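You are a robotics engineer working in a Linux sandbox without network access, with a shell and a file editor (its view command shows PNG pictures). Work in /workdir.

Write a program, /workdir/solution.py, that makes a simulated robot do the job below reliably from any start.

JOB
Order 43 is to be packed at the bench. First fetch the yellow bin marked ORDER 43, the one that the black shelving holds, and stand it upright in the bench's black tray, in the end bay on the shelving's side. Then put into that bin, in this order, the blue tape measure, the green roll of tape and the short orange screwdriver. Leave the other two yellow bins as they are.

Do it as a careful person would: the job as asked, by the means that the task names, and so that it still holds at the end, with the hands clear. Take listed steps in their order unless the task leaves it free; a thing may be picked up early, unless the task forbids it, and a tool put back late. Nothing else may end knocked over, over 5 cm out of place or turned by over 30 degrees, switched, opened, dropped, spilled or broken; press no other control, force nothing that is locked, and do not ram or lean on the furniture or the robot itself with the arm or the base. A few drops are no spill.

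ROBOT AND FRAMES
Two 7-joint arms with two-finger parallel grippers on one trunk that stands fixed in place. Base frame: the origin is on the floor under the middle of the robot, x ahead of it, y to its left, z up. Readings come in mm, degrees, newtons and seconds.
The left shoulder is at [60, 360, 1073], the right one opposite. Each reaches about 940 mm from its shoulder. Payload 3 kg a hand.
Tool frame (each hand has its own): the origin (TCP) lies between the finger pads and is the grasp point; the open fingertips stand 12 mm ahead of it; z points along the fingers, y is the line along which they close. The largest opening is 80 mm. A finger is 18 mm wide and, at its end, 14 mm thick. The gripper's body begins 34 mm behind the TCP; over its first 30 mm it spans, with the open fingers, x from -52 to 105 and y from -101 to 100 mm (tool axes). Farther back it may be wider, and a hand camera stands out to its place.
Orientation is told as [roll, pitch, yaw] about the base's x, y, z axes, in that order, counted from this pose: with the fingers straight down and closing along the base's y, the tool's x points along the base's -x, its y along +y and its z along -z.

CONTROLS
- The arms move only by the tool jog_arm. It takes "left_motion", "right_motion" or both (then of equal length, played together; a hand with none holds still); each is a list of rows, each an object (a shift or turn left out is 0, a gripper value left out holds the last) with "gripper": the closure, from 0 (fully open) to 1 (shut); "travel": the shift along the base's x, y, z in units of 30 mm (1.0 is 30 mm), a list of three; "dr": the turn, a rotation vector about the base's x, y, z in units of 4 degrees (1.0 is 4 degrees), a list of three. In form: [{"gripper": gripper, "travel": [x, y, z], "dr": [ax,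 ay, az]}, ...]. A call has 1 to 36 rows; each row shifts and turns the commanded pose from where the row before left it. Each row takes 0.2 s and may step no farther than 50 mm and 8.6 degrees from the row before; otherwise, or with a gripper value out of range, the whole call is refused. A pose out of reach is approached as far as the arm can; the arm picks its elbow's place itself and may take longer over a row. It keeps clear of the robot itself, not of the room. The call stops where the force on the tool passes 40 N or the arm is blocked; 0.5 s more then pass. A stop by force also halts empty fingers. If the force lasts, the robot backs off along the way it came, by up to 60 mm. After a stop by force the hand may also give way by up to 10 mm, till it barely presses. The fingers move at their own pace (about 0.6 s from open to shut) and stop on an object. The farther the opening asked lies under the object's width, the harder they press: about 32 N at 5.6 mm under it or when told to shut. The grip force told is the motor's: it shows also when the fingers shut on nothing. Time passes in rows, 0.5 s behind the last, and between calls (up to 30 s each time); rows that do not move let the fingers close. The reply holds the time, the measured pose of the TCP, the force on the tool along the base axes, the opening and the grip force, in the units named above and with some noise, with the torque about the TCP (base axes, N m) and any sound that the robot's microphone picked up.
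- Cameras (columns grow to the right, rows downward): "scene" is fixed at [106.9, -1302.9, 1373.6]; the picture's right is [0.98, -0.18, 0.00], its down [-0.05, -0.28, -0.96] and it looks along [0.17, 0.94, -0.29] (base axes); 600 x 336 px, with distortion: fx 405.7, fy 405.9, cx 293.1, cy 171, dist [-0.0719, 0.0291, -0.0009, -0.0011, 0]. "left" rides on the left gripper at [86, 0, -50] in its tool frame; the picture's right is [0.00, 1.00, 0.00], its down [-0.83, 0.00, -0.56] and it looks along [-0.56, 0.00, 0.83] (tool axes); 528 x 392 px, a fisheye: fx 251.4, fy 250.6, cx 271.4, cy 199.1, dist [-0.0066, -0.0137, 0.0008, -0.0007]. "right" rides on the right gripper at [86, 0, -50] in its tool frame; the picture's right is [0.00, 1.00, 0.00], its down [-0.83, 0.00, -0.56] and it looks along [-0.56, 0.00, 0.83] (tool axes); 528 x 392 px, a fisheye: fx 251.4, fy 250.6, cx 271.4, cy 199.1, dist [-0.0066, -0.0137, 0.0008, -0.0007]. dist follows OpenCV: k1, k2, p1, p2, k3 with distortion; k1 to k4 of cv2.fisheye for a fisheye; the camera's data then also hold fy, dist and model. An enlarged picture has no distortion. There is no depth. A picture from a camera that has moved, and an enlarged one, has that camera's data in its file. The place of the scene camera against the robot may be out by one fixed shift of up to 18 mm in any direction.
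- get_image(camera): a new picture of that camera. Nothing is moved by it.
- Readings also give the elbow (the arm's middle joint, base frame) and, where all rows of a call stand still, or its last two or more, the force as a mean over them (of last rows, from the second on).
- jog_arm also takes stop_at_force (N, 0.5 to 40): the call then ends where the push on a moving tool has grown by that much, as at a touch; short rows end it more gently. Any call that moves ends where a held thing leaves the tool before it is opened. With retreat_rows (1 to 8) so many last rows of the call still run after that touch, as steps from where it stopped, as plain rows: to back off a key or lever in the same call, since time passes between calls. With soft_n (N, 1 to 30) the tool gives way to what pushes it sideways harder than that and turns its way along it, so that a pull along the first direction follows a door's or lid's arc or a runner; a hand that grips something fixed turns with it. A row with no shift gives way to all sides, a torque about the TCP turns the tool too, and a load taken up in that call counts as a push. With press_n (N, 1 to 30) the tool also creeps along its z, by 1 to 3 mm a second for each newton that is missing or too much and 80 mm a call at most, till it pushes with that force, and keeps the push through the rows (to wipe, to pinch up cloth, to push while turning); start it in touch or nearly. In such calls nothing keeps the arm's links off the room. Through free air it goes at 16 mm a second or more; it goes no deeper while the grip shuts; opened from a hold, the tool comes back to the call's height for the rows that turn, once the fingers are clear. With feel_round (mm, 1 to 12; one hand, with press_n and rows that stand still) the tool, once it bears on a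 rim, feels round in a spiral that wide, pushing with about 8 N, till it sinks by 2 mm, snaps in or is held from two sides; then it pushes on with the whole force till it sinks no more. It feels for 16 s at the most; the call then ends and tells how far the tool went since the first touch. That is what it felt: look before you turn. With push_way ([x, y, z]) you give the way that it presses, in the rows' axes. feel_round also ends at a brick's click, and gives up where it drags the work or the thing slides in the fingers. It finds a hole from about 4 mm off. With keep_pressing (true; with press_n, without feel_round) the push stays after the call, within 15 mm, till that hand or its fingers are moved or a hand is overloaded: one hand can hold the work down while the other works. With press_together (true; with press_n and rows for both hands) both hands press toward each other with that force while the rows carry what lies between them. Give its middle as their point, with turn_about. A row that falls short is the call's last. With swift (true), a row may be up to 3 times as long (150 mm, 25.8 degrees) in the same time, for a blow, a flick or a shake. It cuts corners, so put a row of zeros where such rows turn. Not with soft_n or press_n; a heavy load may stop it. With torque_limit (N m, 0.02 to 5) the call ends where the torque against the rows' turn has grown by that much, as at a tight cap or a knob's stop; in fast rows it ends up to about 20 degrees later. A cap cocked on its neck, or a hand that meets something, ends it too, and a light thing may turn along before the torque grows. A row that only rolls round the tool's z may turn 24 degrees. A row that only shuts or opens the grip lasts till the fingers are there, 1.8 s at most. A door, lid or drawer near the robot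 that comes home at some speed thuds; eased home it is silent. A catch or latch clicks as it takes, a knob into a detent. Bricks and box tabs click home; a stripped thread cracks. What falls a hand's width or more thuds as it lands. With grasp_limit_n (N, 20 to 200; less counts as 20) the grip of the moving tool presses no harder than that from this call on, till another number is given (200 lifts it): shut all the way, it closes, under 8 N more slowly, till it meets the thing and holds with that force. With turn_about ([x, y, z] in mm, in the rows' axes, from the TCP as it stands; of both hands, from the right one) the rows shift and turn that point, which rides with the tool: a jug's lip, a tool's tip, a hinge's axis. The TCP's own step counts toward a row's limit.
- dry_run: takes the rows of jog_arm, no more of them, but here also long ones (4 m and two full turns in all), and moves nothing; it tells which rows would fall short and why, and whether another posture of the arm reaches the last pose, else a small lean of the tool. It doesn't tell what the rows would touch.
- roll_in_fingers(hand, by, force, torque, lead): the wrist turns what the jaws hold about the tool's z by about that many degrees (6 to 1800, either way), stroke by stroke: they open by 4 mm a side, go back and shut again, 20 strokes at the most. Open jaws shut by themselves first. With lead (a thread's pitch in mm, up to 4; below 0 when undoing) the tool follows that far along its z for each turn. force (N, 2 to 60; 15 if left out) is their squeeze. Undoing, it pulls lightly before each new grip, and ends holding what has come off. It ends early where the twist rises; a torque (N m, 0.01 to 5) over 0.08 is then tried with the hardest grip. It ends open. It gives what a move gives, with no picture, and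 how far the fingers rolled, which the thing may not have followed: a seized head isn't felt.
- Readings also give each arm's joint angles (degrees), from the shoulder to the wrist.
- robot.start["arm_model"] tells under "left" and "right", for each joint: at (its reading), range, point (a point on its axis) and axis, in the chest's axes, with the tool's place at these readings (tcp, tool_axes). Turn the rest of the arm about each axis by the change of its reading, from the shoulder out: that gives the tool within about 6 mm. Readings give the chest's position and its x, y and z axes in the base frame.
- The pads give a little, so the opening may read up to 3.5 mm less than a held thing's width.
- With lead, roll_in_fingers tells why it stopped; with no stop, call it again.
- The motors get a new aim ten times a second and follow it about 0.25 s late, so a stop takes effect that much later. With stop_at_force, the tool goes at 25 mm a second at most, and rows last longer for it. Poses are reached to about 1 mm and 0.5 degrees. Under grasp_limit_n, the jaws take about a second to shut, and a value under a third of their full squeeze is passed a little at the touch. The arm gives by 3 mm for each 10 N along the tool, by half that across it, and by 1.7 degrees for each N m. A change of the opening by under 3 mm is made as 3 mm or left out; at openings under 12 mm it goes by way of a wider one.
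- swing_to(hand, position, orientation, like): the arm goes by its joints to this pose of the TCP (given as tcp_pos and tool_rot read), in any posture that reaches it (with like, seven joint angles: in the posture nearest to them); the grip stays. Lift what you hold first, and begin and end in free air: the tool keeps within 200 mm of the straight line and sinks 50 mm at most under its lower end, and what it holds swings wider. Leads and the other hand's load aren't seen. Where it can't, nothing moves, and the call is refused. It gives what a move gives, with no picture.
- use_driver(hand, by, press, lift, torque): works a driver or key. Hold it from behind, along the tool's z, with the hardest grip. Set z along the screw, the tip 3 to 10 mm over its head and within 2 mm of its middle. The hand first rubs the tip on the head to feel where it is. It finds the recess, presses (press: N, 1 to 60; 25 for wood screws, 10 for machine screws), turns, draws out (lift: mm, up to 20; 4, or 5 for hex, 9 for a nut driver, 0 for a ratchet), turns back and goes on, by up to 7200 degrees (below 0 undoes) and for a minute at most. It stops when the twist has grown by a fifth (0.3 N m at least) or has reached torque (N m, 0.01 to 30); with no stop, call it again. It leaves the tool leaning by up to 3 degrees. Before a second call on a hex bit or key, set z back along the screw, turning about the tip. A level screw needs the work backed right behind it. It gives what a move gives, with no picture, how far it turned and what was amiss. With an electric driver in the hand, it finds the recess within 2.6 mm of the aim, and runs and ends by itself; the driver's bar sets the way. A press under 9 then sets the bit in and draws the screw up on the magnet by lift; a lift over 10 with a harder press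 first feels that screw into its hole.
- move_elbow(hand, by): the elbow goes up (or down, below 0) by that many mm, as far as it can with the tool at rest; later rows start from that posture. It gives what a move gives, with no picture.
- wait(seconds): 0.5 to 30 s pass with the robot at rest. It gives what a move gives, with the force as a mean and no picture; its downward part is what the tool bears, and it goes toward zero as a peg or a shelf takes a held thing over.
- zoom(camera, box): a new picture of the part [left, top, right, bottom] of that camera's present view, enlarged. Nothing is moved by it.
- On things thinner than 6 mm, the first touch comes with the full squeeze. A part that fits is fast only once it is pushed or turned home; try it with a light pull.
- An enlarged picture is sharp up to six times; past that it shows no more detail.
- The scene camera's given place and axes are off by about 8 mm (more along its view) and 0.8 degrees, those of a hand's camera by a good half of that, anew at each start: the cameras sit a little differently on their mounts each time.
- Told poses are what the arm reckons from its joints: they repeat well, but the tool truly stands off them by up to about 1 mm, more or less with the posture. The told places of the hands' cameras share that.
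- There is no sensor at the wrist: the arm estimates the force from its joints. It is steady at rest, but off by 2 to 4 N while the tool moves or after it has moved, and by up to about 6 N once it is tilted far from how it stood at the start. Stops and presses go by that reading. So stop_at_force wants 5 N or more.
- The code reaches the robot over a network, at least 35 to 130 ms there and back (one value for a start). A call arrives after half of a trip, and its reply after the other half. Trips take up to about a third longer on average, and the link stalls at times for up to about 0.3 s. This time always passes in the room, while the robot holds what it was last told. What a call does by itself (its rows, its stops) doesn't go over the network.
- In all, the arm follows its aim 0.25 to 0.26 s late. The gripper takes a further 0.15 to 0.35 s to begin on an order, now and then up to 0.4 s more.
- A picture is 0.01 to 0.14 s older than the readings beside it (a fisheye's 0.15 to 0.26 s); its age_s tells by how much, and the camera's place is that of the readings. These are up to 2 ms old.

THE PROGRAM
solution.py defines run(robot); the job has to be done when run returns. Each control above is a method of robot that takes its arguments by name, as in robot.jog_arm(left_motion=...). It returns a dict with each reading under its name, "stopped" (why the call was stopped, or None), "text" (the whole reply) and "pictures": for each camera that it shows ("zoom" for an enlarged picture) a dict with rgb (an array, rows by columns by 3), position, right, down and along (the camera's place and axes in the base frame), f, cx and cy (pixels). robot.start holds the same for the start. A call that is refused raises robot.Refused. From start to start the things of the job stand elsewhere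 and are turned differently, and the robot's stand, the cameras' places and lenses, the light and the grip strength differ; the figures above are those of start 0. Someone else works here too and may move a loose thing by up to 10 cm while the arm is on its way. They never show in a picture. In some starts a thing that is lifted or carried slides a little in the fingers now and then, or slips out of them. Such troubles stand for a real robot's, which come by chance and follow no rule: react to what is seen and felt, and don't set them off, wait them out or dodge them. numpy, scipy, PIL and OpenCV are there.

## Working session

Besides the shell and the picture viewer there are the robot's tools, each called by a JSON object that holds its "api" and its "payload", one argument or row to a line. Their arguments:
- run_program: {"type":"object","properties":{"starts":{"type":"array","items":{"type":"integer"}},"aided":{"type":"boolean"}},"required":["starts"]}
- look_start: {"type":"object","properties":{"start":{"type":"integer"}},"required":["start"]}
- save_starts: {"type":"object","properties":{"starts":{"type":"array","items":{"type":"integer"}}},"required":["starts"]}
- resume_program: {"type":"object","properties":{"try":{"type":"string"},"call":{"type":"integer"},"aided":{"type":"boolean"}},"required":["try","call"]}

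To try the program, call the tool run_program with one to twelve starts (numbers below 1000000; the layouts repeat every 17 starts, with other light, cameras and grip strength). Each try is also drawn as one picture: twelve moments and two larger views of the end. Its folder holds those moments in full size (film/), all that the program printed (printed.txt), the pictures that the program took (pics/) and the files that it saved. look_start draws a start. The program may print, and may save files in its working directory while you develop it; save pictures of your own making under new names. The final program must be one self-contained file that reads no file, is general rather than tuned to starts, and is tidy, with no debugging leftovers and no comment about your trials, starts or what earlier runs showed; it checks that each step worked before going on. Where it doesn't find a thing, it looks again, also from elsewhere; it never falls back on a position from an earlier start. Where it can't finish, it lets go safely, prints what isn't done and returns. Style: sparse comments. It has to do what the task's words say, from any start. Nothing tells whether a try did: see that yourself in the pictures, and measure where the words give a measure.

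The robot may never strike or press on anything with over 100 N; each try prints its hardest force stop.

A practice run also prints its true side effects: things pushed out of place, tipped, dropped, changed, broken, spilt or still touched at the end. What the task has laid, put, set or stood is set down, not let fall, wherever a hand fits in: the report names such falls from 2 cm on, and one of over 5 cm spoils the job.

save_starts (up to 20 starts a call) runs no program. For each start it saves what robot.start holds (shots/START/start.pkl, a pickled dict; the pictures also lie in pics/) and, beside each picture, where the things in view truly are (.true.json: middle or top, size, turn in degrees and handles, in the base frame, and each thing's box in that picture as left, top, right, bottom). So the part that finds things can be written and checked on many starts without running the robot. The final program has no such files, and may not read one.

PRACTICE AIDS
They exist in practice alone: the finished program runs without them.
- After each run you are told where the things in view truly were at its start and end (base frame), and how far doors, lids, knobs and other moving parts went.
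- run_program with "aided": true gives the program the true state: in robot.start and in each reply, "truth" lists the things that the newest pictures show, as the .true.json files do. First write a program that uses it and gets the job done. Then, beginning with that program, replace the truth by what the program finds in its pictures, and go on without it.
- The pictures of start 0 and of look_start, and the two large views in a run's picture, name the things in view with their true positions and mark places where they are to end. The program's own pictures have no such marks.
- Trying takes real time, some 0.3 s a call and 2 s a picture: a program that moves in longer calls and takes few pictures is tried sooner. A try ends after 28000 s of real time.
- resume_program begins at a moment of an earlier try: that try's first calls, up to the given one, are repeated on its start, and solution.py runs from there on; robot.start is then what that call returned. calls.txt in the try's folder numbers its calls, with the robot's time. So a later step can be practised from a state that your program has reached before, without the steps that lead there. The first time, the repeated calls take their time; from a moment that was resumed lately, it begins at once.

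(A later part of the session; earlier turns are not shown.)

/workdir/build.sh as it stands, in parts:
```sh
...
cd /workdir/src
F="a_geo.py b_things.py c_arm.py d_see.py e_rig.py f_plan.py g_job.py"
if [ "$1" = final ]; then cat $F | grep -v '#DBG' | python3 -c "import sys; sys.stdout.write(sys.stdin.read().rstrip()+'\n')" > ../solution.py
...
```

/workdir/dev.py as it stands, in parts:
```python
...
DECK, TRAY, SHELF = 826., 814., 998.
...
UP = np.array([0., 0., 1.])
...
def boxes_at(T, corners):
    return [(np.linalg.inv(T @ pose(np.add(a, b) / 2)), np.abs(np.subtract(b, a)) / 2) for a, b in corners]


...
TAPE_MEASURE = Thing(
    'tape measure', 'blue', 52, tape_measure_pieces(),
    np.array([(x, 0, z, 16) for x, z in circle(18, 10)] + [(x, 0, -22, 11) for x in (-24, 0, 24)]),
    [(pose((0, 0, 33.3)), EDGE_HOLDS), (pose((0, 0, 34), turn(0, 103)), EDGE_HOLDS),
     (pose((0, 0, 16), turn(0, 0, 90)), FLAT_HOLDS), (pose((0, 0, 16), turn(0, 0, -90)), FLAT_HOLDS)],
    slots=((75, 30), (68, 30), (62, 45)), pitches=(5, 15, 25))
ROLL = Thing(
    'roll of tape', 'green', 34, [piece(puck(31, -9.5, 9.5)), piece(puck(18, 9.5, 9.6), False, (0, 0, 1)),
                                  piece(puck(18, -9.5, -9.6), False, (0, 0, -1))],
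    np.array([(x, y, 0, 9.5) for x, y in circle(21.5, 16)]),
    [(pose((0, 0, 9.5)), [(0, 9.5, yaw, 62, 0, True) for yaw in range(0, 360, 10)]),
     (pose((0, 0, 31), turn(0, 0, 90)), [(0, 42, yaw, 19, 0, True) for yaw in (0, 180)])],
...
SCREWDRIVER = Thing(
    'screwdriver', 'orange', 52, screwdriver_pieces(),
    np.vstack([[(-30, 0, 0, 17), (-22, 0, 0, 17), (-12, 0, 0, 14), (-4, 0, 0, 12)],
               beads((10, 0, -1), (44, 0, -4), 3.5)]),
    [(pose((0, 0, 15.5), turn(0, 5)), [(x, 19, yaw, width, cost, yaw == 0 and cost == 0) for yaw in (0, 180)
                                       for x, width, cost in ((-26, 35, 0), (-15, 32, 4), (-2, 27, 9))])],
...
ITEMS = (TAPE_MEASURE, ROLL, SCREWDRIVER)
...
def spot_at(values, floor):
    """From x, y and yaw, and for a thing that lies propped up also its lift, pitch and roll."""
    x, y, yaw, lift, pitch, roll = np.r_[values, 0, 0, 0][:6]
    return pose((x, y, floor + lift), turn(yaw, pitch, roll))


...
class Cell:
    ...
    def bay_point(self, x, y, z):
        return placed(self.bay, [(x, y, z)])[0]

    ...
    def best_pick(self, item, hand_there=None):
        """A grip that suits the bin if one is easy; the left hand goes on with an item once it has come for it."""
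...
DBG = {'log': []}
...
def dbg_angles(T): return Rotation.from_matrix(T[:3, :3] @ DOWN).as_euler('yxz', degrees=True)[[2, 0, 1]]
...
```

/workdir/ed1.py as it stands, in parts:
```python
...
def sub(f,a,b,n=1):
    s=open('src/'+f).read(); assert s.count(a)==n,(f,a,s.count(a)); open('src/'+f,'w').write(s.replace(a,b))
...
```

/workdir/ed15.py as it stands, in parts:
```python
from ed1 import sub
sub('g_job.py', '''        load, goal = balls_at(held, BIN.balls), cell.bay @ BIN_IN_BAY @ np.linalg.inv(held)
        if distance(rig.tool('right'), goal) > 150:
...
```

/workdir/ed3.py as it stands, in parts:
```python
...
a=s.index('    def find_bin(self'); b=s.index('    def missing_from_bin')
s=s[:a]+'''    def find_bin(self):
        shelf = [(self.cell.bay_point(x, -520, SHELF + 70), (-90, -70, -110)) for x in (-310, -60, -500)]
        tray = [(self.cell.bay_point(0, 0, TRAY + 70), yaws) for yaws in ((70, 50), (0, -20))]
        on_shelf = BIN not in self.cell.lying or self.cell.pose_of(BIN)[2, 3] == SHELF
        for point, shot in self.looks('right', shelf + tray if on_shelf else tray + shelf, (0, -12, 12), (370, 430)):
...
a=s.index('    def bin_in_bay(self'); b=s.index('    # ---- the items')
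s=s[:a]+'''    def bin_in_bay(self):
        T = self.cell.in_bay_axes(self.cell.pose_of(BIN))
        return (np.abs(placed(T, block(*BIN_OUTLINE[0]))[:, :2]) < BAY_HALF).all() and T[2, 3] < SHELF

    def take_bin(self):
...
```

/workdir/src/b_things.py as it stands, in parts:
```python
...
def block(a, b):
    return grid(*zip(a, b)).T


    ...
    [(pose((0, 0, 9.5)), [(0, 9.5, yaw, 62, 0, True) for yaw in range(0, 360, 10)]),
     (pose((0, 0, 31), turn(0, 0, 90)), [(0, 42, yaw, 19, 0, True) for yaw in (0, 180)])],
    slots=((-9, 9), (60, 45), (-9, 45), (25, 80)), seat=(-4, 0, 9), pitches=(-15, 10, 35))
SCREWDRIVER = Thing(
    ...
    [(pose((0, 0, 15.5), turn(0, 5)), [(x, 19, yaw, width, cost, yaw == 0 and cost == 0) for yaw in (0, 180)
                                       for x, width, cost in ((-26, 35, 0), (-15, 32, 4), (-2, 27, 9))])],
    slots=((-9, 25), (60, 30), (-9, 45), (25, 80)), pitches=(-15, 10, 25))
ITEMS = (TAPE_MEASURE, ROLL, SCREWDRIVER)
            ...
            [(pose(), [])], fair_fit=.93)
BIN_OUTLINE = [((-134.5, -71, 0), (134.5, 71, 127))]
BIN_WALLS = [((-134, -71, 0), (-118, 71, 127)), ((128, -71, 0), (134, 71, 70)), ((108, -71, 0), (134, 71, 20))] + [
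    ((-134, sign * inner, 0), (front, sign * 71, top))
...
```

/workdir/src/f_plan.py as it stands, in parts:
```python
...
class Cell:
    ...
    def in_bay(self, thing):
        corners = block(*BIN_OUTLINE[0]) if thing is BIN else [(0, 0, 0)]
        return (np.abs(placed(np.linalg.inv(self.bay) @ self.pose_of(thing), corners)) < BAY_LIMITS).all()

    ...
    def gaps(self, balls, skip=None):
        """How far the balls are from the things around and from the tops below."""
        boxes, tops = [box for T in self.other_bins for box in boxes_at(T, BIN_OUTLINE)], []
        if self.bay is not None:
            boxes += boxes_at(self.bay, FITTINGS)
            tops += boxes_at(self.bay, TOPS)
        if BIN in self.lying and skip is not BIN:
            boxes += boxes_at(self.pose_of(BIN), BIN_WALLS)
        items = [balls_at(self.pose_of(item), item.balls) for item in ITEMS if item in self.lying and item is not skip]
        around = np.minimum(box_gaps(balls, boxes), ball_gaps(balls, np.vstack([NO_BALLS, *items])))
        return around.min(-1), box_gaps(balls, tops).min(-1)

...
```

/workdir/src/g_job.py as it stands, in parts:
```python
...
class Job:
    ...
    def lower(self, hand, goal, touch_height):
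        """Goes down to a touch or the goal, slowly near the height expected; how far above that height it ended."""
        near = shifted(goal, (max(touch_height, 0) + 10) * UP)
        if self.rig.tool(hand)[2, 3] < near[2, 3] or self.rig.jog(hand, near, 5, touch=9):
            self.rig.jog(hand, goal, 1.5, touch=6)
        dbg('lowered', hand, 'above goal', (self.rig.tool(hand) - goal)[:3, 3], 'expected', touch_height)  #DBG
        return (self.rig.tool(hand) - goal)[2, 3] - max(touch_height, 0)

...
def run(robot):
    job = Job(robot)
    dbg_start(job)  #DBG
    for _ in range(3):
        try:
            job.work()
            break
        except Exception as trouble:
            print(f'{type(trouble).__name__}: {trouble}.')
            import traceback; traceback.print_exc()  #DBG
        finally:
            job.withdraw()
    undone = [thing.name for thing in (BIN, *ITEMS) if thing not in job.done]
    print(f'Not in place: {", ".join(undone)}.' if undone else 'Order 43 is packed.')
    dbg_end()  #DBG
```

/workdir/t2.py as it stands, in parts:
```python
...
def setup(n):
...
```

```bash
cd /workdir; python3 - <<'E'
from ed1 import sub
sub('g_job.py',"            import traceback; traceback.print_exc()  #DBG","            if not isinstance(trouble, Trouble): import traceback; traceback.print_exc()  #DBG")
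E
grep -B6 -A6 'limit' runs/046_start270/dbg.txt | cut -c1-160; for s in 260 267 271; do grep SCATT runs/046_start$s/dbg.txt; grep -E 'seen (roll|screw)' runs/046_start$s/dbg.txt | tail -2 | cut -c1-140; done; python3 - <<'E'
import glob,cv2,numpy as np
ims=[cv2.imread(sorted(glob.glob(f'/workdir/runs/046_start{s}/pics/*right.png'))[-1]) for s in (260,267,271)]
cv2.imwrite('/workdir/pics/a.png',np.uint8(np.clip(np.hstack(ims)*1.3,0,255)))
E
cat t22.py; cat t2.py | head -40
```

```text
[238s c140] pick roll of tape right True cost 0.60 [ 755.7 -228.4  845.2] [106.1  15.    0. ] [ 16.5  36.1  -0.9  87.6 -17.2  57.4 -80.9]
[245s c143] grip 59.40 29.40
[247s c144] gate [275.   90.  901.2] [ 16.   34.4   1.2  94.3 -23.   59.6 -59.4]
[251s c146] above [ 12.8 -20.1   1.5 150.9 -22.7  56.8 -61.5]
[252s c148] seen bin [ 430.7 -304.6  814. ] 179.5 rest 0 fit 0.88 err [-1.3  0.4] -0.5 tilt 0
[252s c148] drop [[-9. 26. 36.]] [89.5 20.   0. ] -10.80
[259s c151] >> jog_arm stopped in row 7 (right hand): the force on the tool passed its limit at 40 N (the readings are from after the stop); the commande
[261s c151] lowered right above goal [-0.1 -0.2 14.5] expected -10.80
[266s c155] seen bin [ 430.9 -304.5  814. ] 179.6 rest 0 fit 0.89 err [-1.1  0.5] -0.4 tilt 0
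[266s c155] drop [[60. 22. 44.]] [89.6 15.   0. ] -20.77
[274s c158] >> jog_arm stopped in row 8 (right hand): TOUCH; 
[276s c158] lowered right above goal [ 0.4  0.  16.2] expected -20.77
[285s c165] seen bin [ 431.3 -304.3  814. ] 179.7 rest 0 fit 0.92 err [-0.7  0.7] -0.3 tilt 0
[121s c69] SCATTERED tape measure [721.6 -10.8 956. ]
[180s c107] SCATTERED roll of tape [ 641.1 -175.7  910.8]
[215s c127] SCATTERED screwdriver [ 756.1 -176.   959. ]
[336s c198] seen roll of tape [ 570.6 -150.9  814. ] 19.7 rest 0 fit 0.57 err [ 2.6 -2.9] 0.0 tilt 14
[336s c198] seen screwdriver [ 666.3 -166.4  826. ] 155.5 rest 0 fit 0.82 err [ 1.3 -0.4] -0.5 tilt 0
[121s c68] SCATTERED tape measure [706.9 -43.7 927.1]
[152s c85] SCATTERED roll of tape [ 668.3 -198.5  933.9]
[177s c100] SCATTERED screwdriver [ 727.5 -188.9  949.8]
[277s c158] seen roll of tape [ 567.1 -158.8  814. ] 98.4 rest 1 fit 0.74 err [-7.9 -3.8] 0.0 tilt 121
[277s c158] seen screwdriver [ 800.8 -282.   826. ] -11.7 rest 0 fit 0.80 err [0.8 2. ] -0.7 tilt 0
[114s c65] SCATTERED tape measure [ 780.2 -100.2  903. ]
[174s c105] SCATTERED roll of tape [750.6 -80.7 922.5]
[205s c123] SCATTERED screwdriver [ 724.3 -146.9  950.8]
[327s c194] seen screwdriver [632.9 -94.7 814. ] -77.4 rest 0 fit 0.89 err [0.9 3.3] -1.4 tilt 0
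[343s c204] seen screwdriver [633.1 -94.8 814. ] -77.3 rest 0 fit 0.89 err [1.1 3.2] -1.3 tilt 0
# feasibility of picks in the tray gap behind the bin
from t2 import *
import dev, itertools
n=int(sys.argv[1])
job=setup(n); cell=job.cell
for it in ITEMS: cell.lying.pop(it)
for bx in (0,-45):
  cell.lying[BIN]=cell.bay@pose((bx,0,0))@BIN_IN_BAY,0
  for it,rests in ((TAPE_MEASURE,(0,1)),(ROLL,(0,1)),(SCREWDRIVER,(0,))):
    for rest in rests:
      o=''; ok=tot=0
      for x,y,yaw in itertools.product((110,130,148,175,200),(-30,10,45),(0,45,90,135,270)):
        sp=spot_at((*cell.bay_point(x,y,0)[:2],yaw),cell.floor_under(cell.bay_point(x,y,0)))
        b=balls_at(sp@it.rests[rest][0],it.balls); a,bl=cell.gaps(b,it)
        if a<-1 or bl<-4: continue
        cell.lying[it]=sp,rest; tot+=1
        try: p=cell.best_pick(it); ok+=1
        except Trouble: o+=f' ({x},{y},{yaw})'
        del cell.lying[it]
      print(bx,it.name,rest,ok,tot,o,flush=True)
from t1 import *
import sys
def setq(rig,h,q):
    T=rig.arms[h].pose(q); rig.state=dict(rig.state)
    rig.state.update({h+'_joint angles':list(q),h+'_tcp_pos':T[:3,3],h+'_tool_rot':Rotation.from_matrix(T[:3,:3]@DOWN).as_euler('xyz',degrees=True)})
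def setup(n):
    job=Job(Fake(n)); rig,cell=job.rig,job.cell; T=truth(n); bay=np.array(T['right tray bay']['top'])*[1,1,0]
    cell.bay=pose(bay); cell.other_bins=[pose(bay+(-14,172,TRAY)),pose(bay+(-13,339,TRAY))]
    job.trace=[]; rig.swing=lambda h,q:(setq(rig,h,q),job.trace.append(rig.tool(h)[2,3]),True)[2]
    for h in OTHER: setq(rig,h,cell.posture(h,job.parked(h)[None],hand_balls(80)))
    cell.lying[BIN]=cell.bay@BIN_IN_BAY,0
    for it in ITEMS:
        t=T[TRUE_NAMES[it.name]]; cell.lying[it]=spot_at((*t['centre'][:2],t['yaw']),DECK),0
    return job
def plan(job,it):
    rig,cell=job.rig,job.cell; o=''
    for k in range(3):
        p=cell.best_pick(it); o+=f" [{p.hand[0]} {'D' if p.direct else 'relay'} {p.cost:.1f} {dbg_angles(p.grasp).round().astype(int).tolist()} w{p.width:.0f} sk{wrapped(heading(p.grasp@p.held)-heading(cell.pose_of(it))):.0f}]"
        job.park(OTHER[p.hand]); job.go(p.hand,p.hover); setq(rig,p.hand,rig.arms[p.hand].follow(p.hover[None],shifted(backed(p.grasp,15),25*UP)[None])[0][0,-1]); job.trace.clear(); load=balls_at(p.held,it.balls)
        if p.direct:
            del cell.lying[it]; above,goal,touch=cell.drop(it,p.held,p.width)
            balls=np.vstack([hand_balls(p.width),load]); gate = shifted(above, (cell.bay_point(235, 20, 0) - above[:3, 3]) * [1, 1, 0])
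            path=np.array([shifted(goal,45*UP)*(1-k)+above*k for k in np.linspace(0,1,20)]); o+=f" room {box_gaps(balls_at(path,balls),boxes_at(cell.pose_of(BIN),BIN_WALLS)).min():.0f} c{(goal@p.held)[2,3]-TRAY:.0f}"
            for via in (gate,above): job.travel('right',cell.posture('right',via[None],balls,least=10),load)
            return o+f" z{max(job.trace):.0f} drop {placed(np.linalg.inv(cell.pose_of(BIN)), goal[None, :3, 3])[0]} p{dbg_angles(goal)[1]:.0f} t{touch:.0f}"
        g,hover,spot=cell.handover(it,p); rest=cell.lying.pop(it)[1]; job.travel(p.hand,hover,load); cell.lying[it]=spot,rest
        o+=f" z{max(job.trace):.0f} ->{(spot[:2,3]-cell.bay[:2,3]).round()}"
    return o+' NOT DIRECT'
if __name__=='__main__':
  for n in map(int,sys.argv[1:]):
    job=setup(n)
    for it in ITEMS:
        t=time.time()
        try: o=plan(job,it)
        except Trouble as e: o=' TROUBLE '+str(e); job.cell.lying.pop(it,None)
        print(n,it.name[:4],o,f'{time.time()-t:.1f}s',flush=True)
```

View /workdir/pics/a.png

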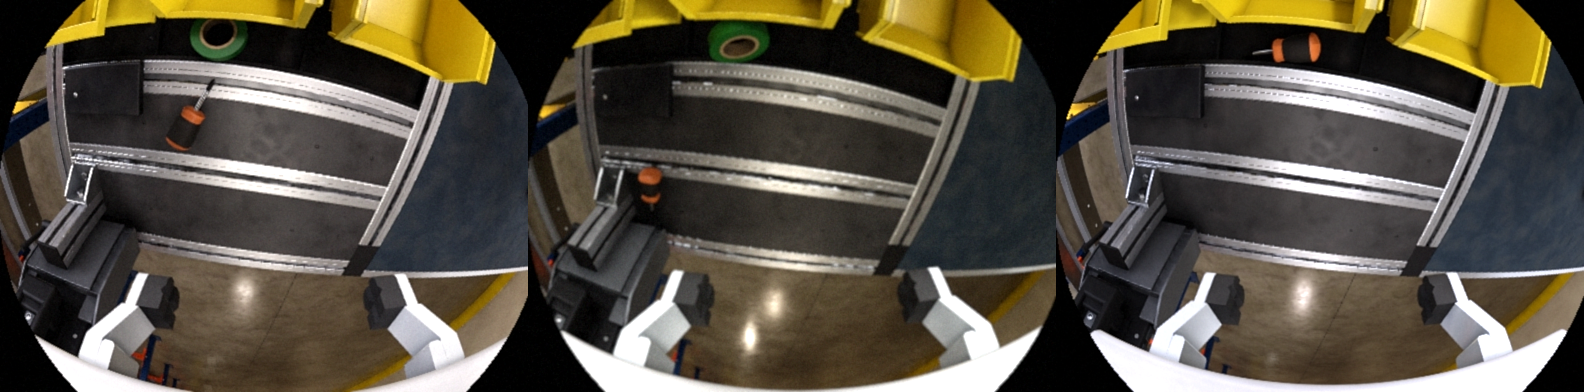

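```bash
cd /workdir; export OMP_NUM_THREADS=1 OPENBLAS_NUM_THREADS=1; cat > t28.py <<'E'
# feasibility of picks in the strip before the other bins
from t2 import *
import dev, itertools
job=setup(int(sys.argv[1])); cell=job.cell
for it in ITEMS: cell.lying.pop(it)
for it,rest,xs,yaws in ((ROLL,0,(120,128,136),(0,)),(ROLL,1,(135,150),(90,70)),(SCREWDRIVER,0,(125,138,150),(90,-90,60)),(TAPE_MEASURE,0,(140,150),(90,)),(TAPE_MEASURE,2,(145,),(0,))):
  for x,yaw in itertools.product(xs,yaws):
    o=''
    for y in (90,130,170,255,340):
        sp=spot_at((*cell.bay_point(x,y,0)[:2],yaw),TRAY); cell.lying[it]=sp,rest
        try: p=cell.best_pick(it); o+=f" {p.hand[0]}{'D' if p.direct else 'r'}{p.cost:.0f}{dbg_angles(p.grasp).round().astype(int).tolist()}w{p.width:.0f}"
        except Trouble: o+=' --'
    print(it.name[:4],rest,x,yaw,o,flush=True); del cell.lying[it]
E
time python3 t28.py 5
```

```text
roll 0 120 0  -- -- -- -- --
roll 0 128 0  -- -- -- -- --
roll 0 136 0  -- -- -- -- --
roll 1 135 90  -- -- -- -- --
roll 1 135 70  -- -- -- -- --
roll 1 150 90  -- -- -- -- --
roll 1 150 70  rr32[-160, -30, 0]w19 rr32[-160, -30, 0]w19 rr33[-160, -30, 0]w19 lr33[-160, -30, 0]w19 lr32[-160, -30, 0]w19
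scre 0 125 90  -- -- -- -- --
scre 0 125 -90  -- -- -- -- --
scre 0 125 60  -- -- -- -- --
scre 0 138 90  -- -- -- -- --
scre 0 138 -90  -- -- -- -- --
scre 0 138 60  -- -- -- -- --
scre 0 150 90  -- -- -- -- --
scre 0 150 -90  -- -- -- -- --
scre 0 150 60  -- -- -- -- --
tape 0 140 90  -- -- rr36[0, 50, 8]w70 lr34[180, -30, 0]w70 --
tape 0 150 90  rr32[-170, -20, 0]w70 rr32[180, -30, 0]w70 rr29[-10, 50, 0]w70 rr29[180, -30, 0]w70 rr33[180, -30, 0]w70
tape 2 145 0  rr19[-170, -20, 0]w67 rr27[-170, -30, -8]w67 rr27[170, -30, 8]w67 lr17[180, -30, 0]w67 --
real	0m14.711s
user	0m13.445s
sys	0m1.220s
```

```bash
cd /workdir; export OMP_NUM_THREADS=1 OPENBLAS_NUM_THREADS=1; python3 - <<'E'
from ed1 import sub
sub('b_things.py',"BIN_OUTLINE = [((-134.5, -71, 0), (134.5, 71, 127))]\n","""BIN_CORNERS = block((-134.5, -71, 0), (134.5, 71, 127))
BIN_OUTSIDE = [((-134.5, -71, 0), (100, 71, 127)), ((100, -67, 20), (134, 67, 70)),
               ((100, -71, 70), (126, -62, 127)), ((100, 62, 70), (126, 71, 127))]
""")
sub('f_plan.py',"block(*BIN_OUTLINE[0])","BIN_CORNERS")
sub('f_plan.py',"boxes_at(T, BIN_OUTLINE)","boxes_at(T, BIN_OUTSIDE)")
sub('b_things.py',"[(0, 42, yaw, 19, 0, True) for yaw in (0, 180)])],","[(0, 42, yaw, 19, 0, True) for yaw in (0, 180)]\n      + [(0, 31, yaw, 62, 14, False) for yaw in (90, 270)])],")
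sub('b_things.py',"((-26, 35, 0), (-15, 32, 4), (-2, 27, 9))])],","((-26, 35, 0), (-15, 32, 4), (-2, 27, 9))]\n      + [(-20, 33, yaw, 50, 30, False) for yaw in (90, 270)])],")
sub('g_job.py',"(max(touch_height, 0) + 10) * UP","(max(touch_height, 0) + 20) * UP")
E
./build.sh light; python3 t28.py 5
```

```text
roll 0 120 0  -- -- -- -- --
roll 0 128 0  -- -- -- -- --
roll 0 136 0  -- rr20[0, 40, -8]w62 rr16[0, 40, 0]w62 lr15[180, -20, 0]w62 --
roll 1 135 90  -- rr31[180, -30, 0]w62 rr27[180, -30, 0]w62 lr27[180, -30, 0]w62 rr25[180, -10, 0]w62
roll 1 135 70  -- rr34[180, -30, 0]w62 rr29[180, -30, 0]w62 lr30[180, -30, 0]w62 rr27[180, -10, 0]w62
roll 1 150 90  rr24[180, -20, 0]w62 rr22[-170, -20, 0]w62 rr20[0, 40, 0]w62 rr22[180, -30, 0]w62 rr19[180, -10, 0]w62
roll 1 150 70  rr27[180, -20, 0]w62 rr25[180, -20, 0]w62 rr23[0, 40, 0]w62 rr23[170, -20, 0]w62 rr22[180, -10, 0]w62
scre 0 125 90  -- -- -- -- --
scre 0 125 -90  -- -- -- -- --
scre 0 125 60  -- -- -- -- --
scre 0 138 90  -- -- rr47[0, 40, 0]w50 rr50[180, -30, 0]w50 rr44[180, -10, 0]w50
scre 0 138 -90  -- rr47[0, 40, 0]w50 lr43[180, -10, 0]w50 rr51[180, -10, 16]w50 rr44[180, -10, 0]w50
scre 0 138 60  -- -- -- -- --
scre 0 150 90  rr53[10, 50, -8]w50 rr45[-170, -30, 0]w50 rr39[0, 40, 0]w50 rr42[180, -30, 0]w50 rr39[180, -20, 0]w50
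scre 0 150 -90  rr44[-170, -30, 0]w50 rr39[0, 40, 0]w50 lr39[180, -20, 0]w50 lr42[180, -30, 0]w50 rr39[180, -20, 0]w50
scre 0 150 60  rr47[-170, -20, 8]w27 rr44[10, 40, -8]w27 lr40[-170, -20, 8]w32 rr46[-170, -20, 8]w27 rr41[-170, -20, 8]w32
tape 0 140 90  -- rr31[0, 40, 0]w70 rr28[0, 40, 0]w70 lr33[180, -30, 0]w70 rr28[180, -10, 0]w70
tape 0 150 90  rr32[-170, -10, 0]w70 rr27[0, 40, 0]w70 rr22[0, 40, 0]w70 rr26[180, -30, 0]w70 rr23[180, -10, 0]w70
tape 2 145 0  rr18[-170, -20, 0]w67 rr15[0, 40, 0]w67 rr10[0, 40, 0]w67 lr14[180, -30, 0]w67 lr11[0, 40, 0]w67
```

```bash
cd /workdir; ls; wc -l src/*.py; cat build.sh; cat ev.sh; ls runs | tail -5
```

```text
ba.py
binfit.pkl
build.sh
colstat.py
common.py
cs.py
dev.py
dev_old.py
ed1.py
ed10.py
ed11.py
ed12.py
ed13.py
ed14.py
ed15.py
ed2.py
ed3.py
ed4.py
ed5.py
ed6.py
ed7.py
ed8.py
ed9.py
ev.sh
ex.py
f2.py
fam.py
final_v1.py
fitbin.py
fitin.py
fititems.py
kin.py
lg.py
lib.py
mont.py
mv.py
o1.txt
o2.txt
ov.py
pics
reg.py
reg2.py
reg_new.txt
resume_tail.py
runs
scatter_tail.py
sheet.py
shots
simik.py
sl.py
slips.py
solution.py
src
src_v1
src_v2
src_v3
src_v4
start0
summ.py
t1.py
t10.py
t11.py
t12.py
t13.py
t14.py
t15.py
t16.py
t17.py
t18.py
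t19.py
t2.py
t20.py
t21.py
t22.py
t23.py
t24.py
t25.py
t26.py
t27.py
t28.py
t3.py
t4.py
t5.py
t6.py
t7.py
t8.py
t9.py
t_arm.py
v1.py
  113 src/a_geo.py
  118 src/b_things.py
  118 src/c_arm.py
  231 src/d_see.py
   62 src/e_rig.py
  246 src/f_plan.py
  440 src/g_job.py
   60 src/z_dbg.py
 1388 total
#!/bin/bash
cd /workdir/src
F="a_geo.py b_things.py c_arm.py d_see.py e_rig.py f_plan.py g_job.py"
if [ "$1" = final ]; then cat $F | grep -v '#DBG' | python3 -c "import sys; sys.stdout.write(sys.stdin.read().rstrip()+'\n')" > ../solution.py
elif [ "$1" = light ]; then cat $F z_dbg.py | grep -v 'rig.shot(.*#DBG' > ../solution.py
else cat $F z_dbg.py > ../solution.py; fi
cat $F z_dbg.py > ../dev.py
python3 -m pyflakes ../solution.py 2>/dev/null; python3 -c "import ast;ast.parse(open('../solution.py').read())"
#!/bin/bash
for d in "$@"; do echo "== $d"; grep -hE 'LOST|lost|failed|>>|REFUSED|missing \([a-z]|err \[ *-?[0-9]{2}|err \[.* -?[0-9]{2}\.[0-9]*\]|handover' $d/dbg.txt | grep -v TOUCH | sed 's/; the commanded.*//' | cut -c1-150; done
046_start267
046_start268
046_start269
046_start270
046_start271
```

```bash
cd /workdir; cat src/a_geo.py src/b_things.py src/c_arm.py
```

```text
"""Packs order 43: fetches its bin from the shelving into the tray and fills it. Units: mm and degrees."""
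import itertools
from dataclasses import dataclass

import cv2
import numpy as np
from scipy.spatial.transform import Rotation

DECK, TRAY, SHELF = 826., 814., 998.
DOWN = np.diag([-1., 1., -1.])
UP = np.array([0., 0., 1.])
OTHER = {'left': 'right', 'right': 'left'}


class Trouble(Exception):
    """A step that did not work."""


class NoWay(Trouble):
    """A move that could not be planned."""


# ---------------------------------------------------------------- geometry

def turn(yaw=0., pitch=0., roll=0.):
    angles = np.stack(np.broadcast_arrays(pitch, roll, yaw), -1)
    return Rotation.from_euler('yxz', angles, degrees=True).as_matrix()


def pose(position=(0., 0., 0.), axes=np.eye(3)):
    position = np.asarray(position, float)
    T = np.zeros(np.broadcast_shapes(position.shape[:-1], axes.shape[:-2]) + (4, 4))
    T[..., :3, :3], T[..., :3, 3], T[..., 3, 3] = axes, position, 1
    return T


def tool_pose(position, yaw=0., pitch=0., roll=0.):
    """Fingers down; a positive pitch raises the camera's side."""
    return pose(position, turn(yaw, pitch, roll) @ DOWN)


def shifted(T, by):
    return pose(by) @ T


def backed(T, by):
    return T @ pose([0, 0, -by])


def placed(T, points):
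    return np.asarray(points, float) @ T[..., :3, :3].swapaxes(-1, -2) + T[..., None, :3, 3]


def heading(T):
    return np.degrees(np.arctan2(T[..., 1, 0], T[..., 0, 0]))


def wrapped(angle):
    return (angle + 180) % 360 - 180


def rotation_between(A, B):
    return Rotation.from_matrix(B[..., :3, :3] @ A[..., :3, :3].swapaxes(-1, -2)).as_rotvec(degrees=True)


def distance(A, B):
    return np.linalg.norm(A[..., :3, 3] - B[..., :3, 3], axis=-1)


def grid(*values):
    return np.array(list(itertools.product(*values)), float).T


def beads(a, b, radius, pitch=None):
    """A row of balls [x, y, z, radius] from a to b."""
    count = int(np.ceil(np.linalg.norm(np.subtract(b, a)) / (pitch or 1.4 * radius))) + 1
    return np.c_[np.linspace(a, b, count), np.full(count, radius)]


def circle(radius, count=20):
    angle = np.linspace(0, 2 * np.pi, count, endpoint=False)
    return radius * np.c_[np.cos(angle), np.sin(angle)]


def balls_at(T, balls):
    centres = placed(T, balls[:, :3])
    return np.concatenate([centres, np.broadcast_to(balls[:, 3:], centres.shape[:-1] + (1,))], -1)


def boxes_at(T, corners):
    return [(np.linalg.inv(T @ pose(np.add(a, b) / 2)), np.abs(np.subtract(b, a)) / 2) for a, b in corners]


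def box_gaps(balls, boxes):
    """The distance of each ball from the nearest box."""
    points = np.ascontiguousarray(balls[..., :3].reshape(-1, 3).T, np.float32)
    nearest = np.full(points.shape[1], 1e3, np.float32)
    for inverse, half in boxes:
        inverse = inverse.astype(np.float32)
        out = np.abs(inverse[:3, :3] @ points + inverse[:3, 3:]) - half[:, None].astype(np.float32)
        nearest = np.minimum(nearest, np.sqrt((np.maximum(out, 0) ** 2).sum(0)) + np.minimum(out.max(0), 0))
    return nearest.reshape(balls.shape[:-1]) - balls[..., 3]


def ball_gaps(balls, others):
    """The distance of each ball from the nearest of the others."""
    nearest = np.full(balls.shape[:-1], 1e3, np.float32)
    x, y, z = np.moveaxis(balls[..., :3], -1, 0).astype(np.float32)
    for a, b, c, radius in np.asarray(others, np.float32):
        nearest = np.minimum(nearest, np.sqrt((x - a) ** 2 + (y - b) ** 2 + (z - c) ** 2) - radius)
    return nearest - balls[..., 3]


# ---------------------------------------------------------------- the things

@dataclass(eq=False)
class Thing:
    name: str
    colour: str
    radius: float
    pieces: list        # convex parts as a camera sees them
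    balls: np.ndarray   # its bulk
    rests: list         # per way of lying: its pose over a spot, and its holds
    fair_fit: float = .75       # a worse fit to its picture hints that it lies propped up
    slots: tuple = ()   # to be tried in turn: a place along the bin, and how early it may touch there
    seat: tuple = (0, 0, 0)     # where in the tool a hold comes to lie
    pitches: tuple = ()         # of the tool when it takes the thing for the bin: least, best, most


def piece(corners, coloured=True, anchor=(0, 0, 0)):
    """A convex part; the part with the nearer anchor hides the other."""
    return np.vstack([anchor, corners]), coloured


def block(a, b):
    return grid(*zip(a, b)).T


def prism(outline, y0, y1):
    return np.array([(x, y, z) for x, z in outline for y in (y0, y1)], float)


def lathe(*rings):
    return np.vstack([np.c_[np.full(16, x), circle(radius, 16) * [1, .9]] for x, radius in rings])


def puck(radius, z0, z1):
    return np.array([(x, y, z) for x, y in circle(radius, 28) for z in (z0, z1)])


def bin_pieces():
    side = [(-118, 0), (94, 0), (125, 25), (134.5, 69), (117.5, 126), (-116, 126)]
    half = [62.5 + z / 31 for _, z in side]
    parts = [[(x, sign * y, z) for (x, z), y in zip(side[:4], half) for sign in (1, -1)],
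             [(x, sign * y, z) for (x, z), y in ((side[0], half[0]), (side[5], half[5])) for sign in (1, -1)],
             block((-134.5, -70.5, 116), (-116, 70.5, 126)), block((-118, -66.5, 0), (92, 66.5, 6))]
    for sign in (1, -1):
        parts.append([(x, sign * (y - inset), z) for (x, z), y in zip(side, half) for inset in (0, 3)])
        parts.append(block((-134.5, sign * 60, 116), (117.5, sign * 70.5, 126)))
    return [piece(part) for part in parts]


def tape_measure_pieces():
    disc = circle(26) + [-1.5, 1]
    button = placed(pose((21.4, 0, 27.3), turn(0, 38)), puck(1, -1.2, 1.2) * [9.2, 7.8, 1])
    return [piece(prism([*circle(34) * [1, .94] - .5, (34, -32), (-33, -32)], -15.7, 15.7), False),
            piece(prism(disc, 15.7, 18.3), True, (0, 31, 0)), piece(prism(disc, -15.7, -18.3), True, (0, -31, 0)),
            piece(block((-21, -18.3, -11), (17.5, -18.6, 11)), False, (0, -33, 0)),
            piece(block((-12, 18.3, -18), (9, 19.7, 25.5)), False, (0, 33, 0)), piece(button, True, (21, 0, 27))]


def screwdriver_pieces():
    cap, neck = (-38, 17.6), (-6.3, 12.8)
    return [piece(lathe((-45.5, 9), (-42.7, 14.4), cap), True, (-68, 0, 0)),
            piece(lathe(cap, (-25, 17.5), neck), False, (-10, 0, 0)),
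            piece(lathe(neck, (.6, 13.8), (4.3, 13.2)), True, (-2, 0, 0)),
            piece(lathe((4.3, 3), (47.5, 3)), False, (10, 0, 0))]


# A hold: its x and height over the spot, the tool's yaw, the width gripped, a cost, and whether it suits the bin.
EDGE_HOLDS = ([(x, 45, yaw, 32, abs(x) / 3, x == 0) for x in (0, -12, 12) for yaw in (0, 180)]
              + [(0, 36, yaw, 70, 14, False) for yaw in (90, 270)])
FLAT_HOLDS = [(0, 26, yaw, 67 if yaw % 180 == 0 else 71, yaw % 180 / 30, True) for yaw in (0, 90, 180, 270)]
TAPE_MEASURE = Thing(
    'tape measure', 'blue', 52, tape_measure_pieces(),
    np.array([(x, 0, z, 16) for x, z in circle(18, 10)] + [(x, 0, -22, 11) for x in (-24, 0, 24)]),
    [(pose((0, 0, 33.3)), EDGE_HOLDS), (pose((0, 0, 34), turn(0, 103)), EDGE_HOLDS),
     (pose((0, 0, 16), turn(0, 0, 90)), FLAT_HOLDS), (pose((0, 0, 16), turn(0, 0, -90)), FLAT_HOLDS)],
    slots=((75, 30), (68, 30), (62, 45)), pitches=(5, 15, 25))
ROLL = Thing(
    'roll of tape', 'green', 34, [piece(puck(31, -9.5, 9.5)), piece(puck(18, 9.5, 9.6), False, (0, 0, 1)),
                                  piece(puck(18, -9.5, -9.6), False, (0, 0, -1))],
    np.array([(x, y, 0, 9.5) for x, y in circle(21.5, 16)]),
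    [(pose((0, 0, 9.5)), [(0, 9.5, yaw, 62, 0, True) for yaw in range(0, 360, 10)]),
     (pose((0, 0, 31), turn(0, 0, 90)), [(0, 42, yaw, 19, 0, True) for yaw in (0, 180)]
      + [(0, 31, yaw, 62, 14, False) for yaw in (90, 270)])],
    slots=((-9, 9), (60, 45), (-9, 45), (25, 80)), seat=(-4, 0, 9), pitches=(-15, 10, 35))
SCREWDRIVER = Thing(
    'screwdriver', 'orange', 52, screwdriver_pieces(),
    np.vstack([[(-30, 0, 0, 17), (-22, 0, 0, 17), (-12, 0, 0, 14), (-4, 0, 0, 12)],
               beads((10, 0, -1), (44, 0, -4), 3.5)]),
    [(pose((0, 0, 15.5), turn(0, 5)), [(x, 19, yaw, width, cost, yaw == 0 and cost == 0) for yaw in (0, 180)
                                       for x, width, cost in ((-26, 35, 0), (-15, 32, 4), (-2, 27, 9))]
      + [(-20, 33, yaw, 50, 30, False) for yaw in (90, 270)])],
    slots=((-9, 25), (60, 30), (-9, 45), (25, 80)), pitches=(-15, 10, 25))
ITEMS = (TAPE_MEASURE, ROLL, SCREWDRIVER)

# The bin's x points to its low front; its origin lies under its middle.
BIN = Thing('bin', 'yellow', 165, bin_pieces(),
            np.array([(x, y, z, 14) for x, y, z in grid(np.linspace(-104, 120, 5), (-57, 57), (14, 64, 113)).T]),
            [(pose(), [])], fair_fit=.93)
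BIN_CORNERS = block((-134.5, -71, 0), (134.5, 71, 127))
BIN_OUTSIDE = [((-134.5, -71, 0), (100, 71, 127)), ((100, -67, 20), (134, 67, 70)),
               ((100, -71, 70), (126, -62, 127)), ((100, 62, 70), (126, 71, 127))]
BIN_WALLS = [((-134, -71, 0), (-118, 71, 127)), ((128, -71, 0), (134, 71, 70)), ((108, -71, 0), (134, 71, 20))] + [
    ((-134, sign * inner, 0), (front, sign * 71, top))
    for sign in (1, -1) for inner, front, top in ((59, 134, 60), (61, 130, 120), (68, 122, 127))]
BIN_FLOOR, BIN_TOP = 4., 127.
BIN_GRIPS = tool_pose([(-121, 0, 101), (0, 65, 101)], [90, 0], 0, -2)   # under the lip, at the back and at a side

# The fixed furniture, from the floor under the middle of the end bay.
TOPS = [((-230, -135, 700), (520, 1100, TRAY)), ((167, -135, 700), (520, 1100, DECK)),
        ((-230, 430, 700), (520, 1100, DECK)), ((-230, -135, 700), (520, -85, DECK)),
        ((-230, -135, 700), (-166, 1100, DECK)), ((168, -66, 700), (243, 70, 836)),
        ((-755, -900, 940), (125, -430, SHELF))]
FITTINGS = [((395, -130, DECK), (490, 45, 1185)), ((350, -115, DECK), (400, -35, 1000)),
            ((310, -85, DECK), (360, -35, 880)), ((-160, 690, DECK), (250, 1100, 930)),
            ((-755, -900, 1391), (125, -430, 1450)),
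            ((80, -475, 0), (125, -430, 1450)), ((-755, -475, 0), (-710, -430, 1450))]


# ---------------------------------------------------------------- the arms

# link, then a ball about the right shoulder with all joints at zero; the left arm is its mirror image
LINK_BALLS = np.array([
    (0, 0, -60, 0, 60), (0, 0, 0, -120, 62), (0, 0, 0, -180, 62),
    (1, 0, 65, 0, 60), (1, 0, 25, 70, 58), (1, 0, 0, 120, 58), (1, 0, 0, 170, 58),
    (2, 0, 0, 216, 58), (2, 25, 25, 265, 55), (2, 82, 60, 316, 54), (2, 82, 20, 316, 54),
    (3, 82, -20, 316, 54), (3, 82, -60, 316, 54), (3, 30, -25, 365, 55), (3, 0, 0, 411, 57),
    (4, 0, 0, 460, 56), (4, 0, 10, 495, 48), (4, 0, 52, 530, 40), (4, 0, 80, 570, 32), (4, 0, 88, 610, 32),
    (4, 0, 92, 650, 34), (4, 0, 82, 700, 48), (4, 0, 35, 700, 50),
    (5, 0, -9, 700, 50), (5, -45, 0, 690, 48), (5, -88, 0, 655, 46), (5, -88, 0, 705, 46), (5, -88, 0, 740, 46)])
PALM_BALLS = np.vstack(
    [beads((0, -84, -54), (0, 84, -54), 18), beads((0, -78, -86), (0, 78, -86), 23),
     beads((0, 0, -140), (0, 0, -170), 45, 30), beads((34, 0, -118), (-34, 0, -118), 10, 68),
     beads((30, 0, -95), (78, 0, -75), 6), beads((-45, 0, -51), (-45, 0, -74), 8), [(93, 0, -60, 16)],
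     [(x, y, z, 5) for x, z in ((95, -49), (82, -58), (104, -62), (91, -71)) for y in (-8, 8)]]
    + [beads((x, -96, -40), (x, 96, -40), 6, 24) for x in (-11, 11)])
NO_BALLS = np.zeros((0, 4))
SWING_BEND = 44.    # a straighter elbow leaves a swing's end too near to the edge of reach


def finger_balls(opening):
    one = np.array([(-3, 7, 5, 7), (3, 7, 5, 7), (0, 10, -8, 10), (0, 12, -24, 11)]) + [0, opening / 2, 0, 0]
    return np.vstack([one, one * [1, -1, 1, 1]])


def hand_balls(opening):
    return np.vstack([finger_balls(opening), PALM_BALLS])


class Arm:
    """Kinematics of one arm, for many postures at once."""

    def __init__(self, start, hand):
        model = start['arm_model'][hand]
        chest = pose(start['chest position'], np.array(start['chest axes']).T)
        self.at = np.array(model['at'])
        self.low, self.high = np.array(model['range']).T + [[8, 8, 8, 29, 8, 8, 6], [-8, -8, -8, -8, -8, -6, -6]]
        self.points = placed(chest, model['point'])
        self.axes = np.array(model['axis']) @ chest[:3, :3].T
        self.axes /= np.linalg.norm(self.axes, axis=1, keepdims=True)
        self.twists = np.zeros((7, 4, 4))
        self.twists[:, :3, :3] = np.cross(np.eye(3), self.axes[:, None])
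        self.twists[:, :3, 3] = np.cross(self.points, self.axes)
        self.tool = chest @ pose(model['tcp'], Rotation.from_matrix(np.array(model['tool_axes']).T).as_matrix())
        self.shoulder, self.side = self.points[0], np.sign(self.axes[0, 2])
        self.links = LINK_BALLS[:, 0]
        at_zero = np.linalg.inv(self.frames(np.zeros(7)))[self.links]
        self.link_points = placed(at_zero, (self.shoulder + LINK_BALLS[:, 1:4] * [1, self.side, 1])[:, None])

    def frames(self, q):
        angle = np.radians(q - self.at)[..., None, None]
        steps = np.eye(4) + np.sin(angle) * self.twists + (1 - np.cos(angle)) * (self.twists @ self.twists)
        for i in range(1, 7):
            steps[..., i, :, :] = steps[..., i - 1, :, :] @ steps[..., i, :, :]
        return steps

    def pose(self, q):
        return self.frames(q)[..., 6, :, :] @ self.tool

    def balls(self, q):
        centres = placed(self.frames(q)[..., self.links, :, :], self.link_points)[..., 0, :]
        return np.concatenate([centres, np.broadcast_to(LINK_BALLS[:, 4:], centres.shape[:-1] + (1,))], -1)

    def solve(self, q, goals, rounds=30, bend=0.):
        """The postures nearest to q that reach the goals, and whether they do; bend is the elbow's least."""
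        low = np.r_[self.low[:3], max(self.low[3], bend), self.low[4:]]
        for _ in range(rounds):
            F = self.frames(q)
            T = F[:, 6] @ self.tool
            axes = (F[..., :3, :3] @ self.axes[..., None])[..., 0]
            levers = T[:, None, :3, 3] - placed(F, self.points[:, None])[:, :, 0]
            Jt = np.concatenate([np.cross(axes, levers) / 1000, axes], -1)
            miss = np.c_[(goals - T)[..., :3, 3] / 1000, np.radians(rotation_between(T, goals))]
            step = np.degrees(Jt @ np.linalg.solve(Jt.swapaxes(1, 2) @ Jt + 1e-4 * np.eye(6), miss[..., None]))[..., 0]
            longest = np.abs(step).max(1, keepdims=True)
            q = np.clip(q + step * 15 / np.maximum(longest, 15), low, self.high)
            if longest.max() < .02:
                break
        T = self.pose(q)
        return q, (distance(T, goals) < .5) & (np.linalg.norm(rotation_between(T, goals), axis=-1) < .3)

    def postures(self, goals, swivels=(0, -40, 40)):
        """Elbow-up postures for the goals, with the index of the goal that each one reaches."""
        index = np.repeat(np.arange(len(goals)), len(swivels))
        goals, swivel = goals[index], np.tile(swivels, len(index) // len(swivels))
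        wrist = backed(goals, 210)[:, :3, 3] - self.shoulder
        far = np.hypot(wrist[:, 0], wrist[:, 1])
        q = np.zeros((len(goals), 7))
        q[:, 0] = np.degrees(np.arctan2(wrist[:, 1], wrist[:, 0])) * self.side - swivel
        q[:, 2] = swivel
        q[:, 1] = np.interp(far, [300, 800], [-30, 70]) - np.degrees(np.arctan2(wrist[:, 2], far))
        q[:, 3] = np.interp(far, [300, 600, 800], [160, 105, 45])
        q[:, 5] = np.minimum(q[:, 1] + q[:, 3], 165)
        local = self.pose(q)[:, :3, :3].swapaxes(1, 2) @ goals[:, :3, :3]
        middle = (self.low[6] + self.high[6]) / 2
        q[:, 6] = middle + wrapped(heading(local) * np.sign(self.axes[6] @ self.tool[:3, 2]) - middle)
        q, good = self.solve(np.clip(q, self.low, self.high), goals)
        return q[good], index[good]

    def follow(self, q, goals, steps=3):
        """The postures on the straight way from q to the goals, and whether the way can be gone."""
        first = self.pose(q)
        swing = rotation_between(first, goals)
        way, good = [q], np.ones(len(q), bool)
        for part in np.linspace(0, 1, steps + 1)[1:]:
            axes = Rotation.from_rotvec(part * swing, degrees=True).as_matrix() @ first[:, :3, :3]
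            q, reached = self.solve(q, pose((first + part * (goals - first))[:, :3, 3], axes), 8)
            way.append(q)
            good &= reached
        return np.stack(way, 1), good

    def strain(self, q):
        """A cost for postures near the joints' ends or with the elbow turned aside."""
        room = np.minimum(q - self.low, self.high - q)
        return (np.maximum(12 - room, 0) ** 2).sum(-1) / 30 + (q[..., 2] / 40) ** 2 + (q[..., 4] / 80) ** 2
```

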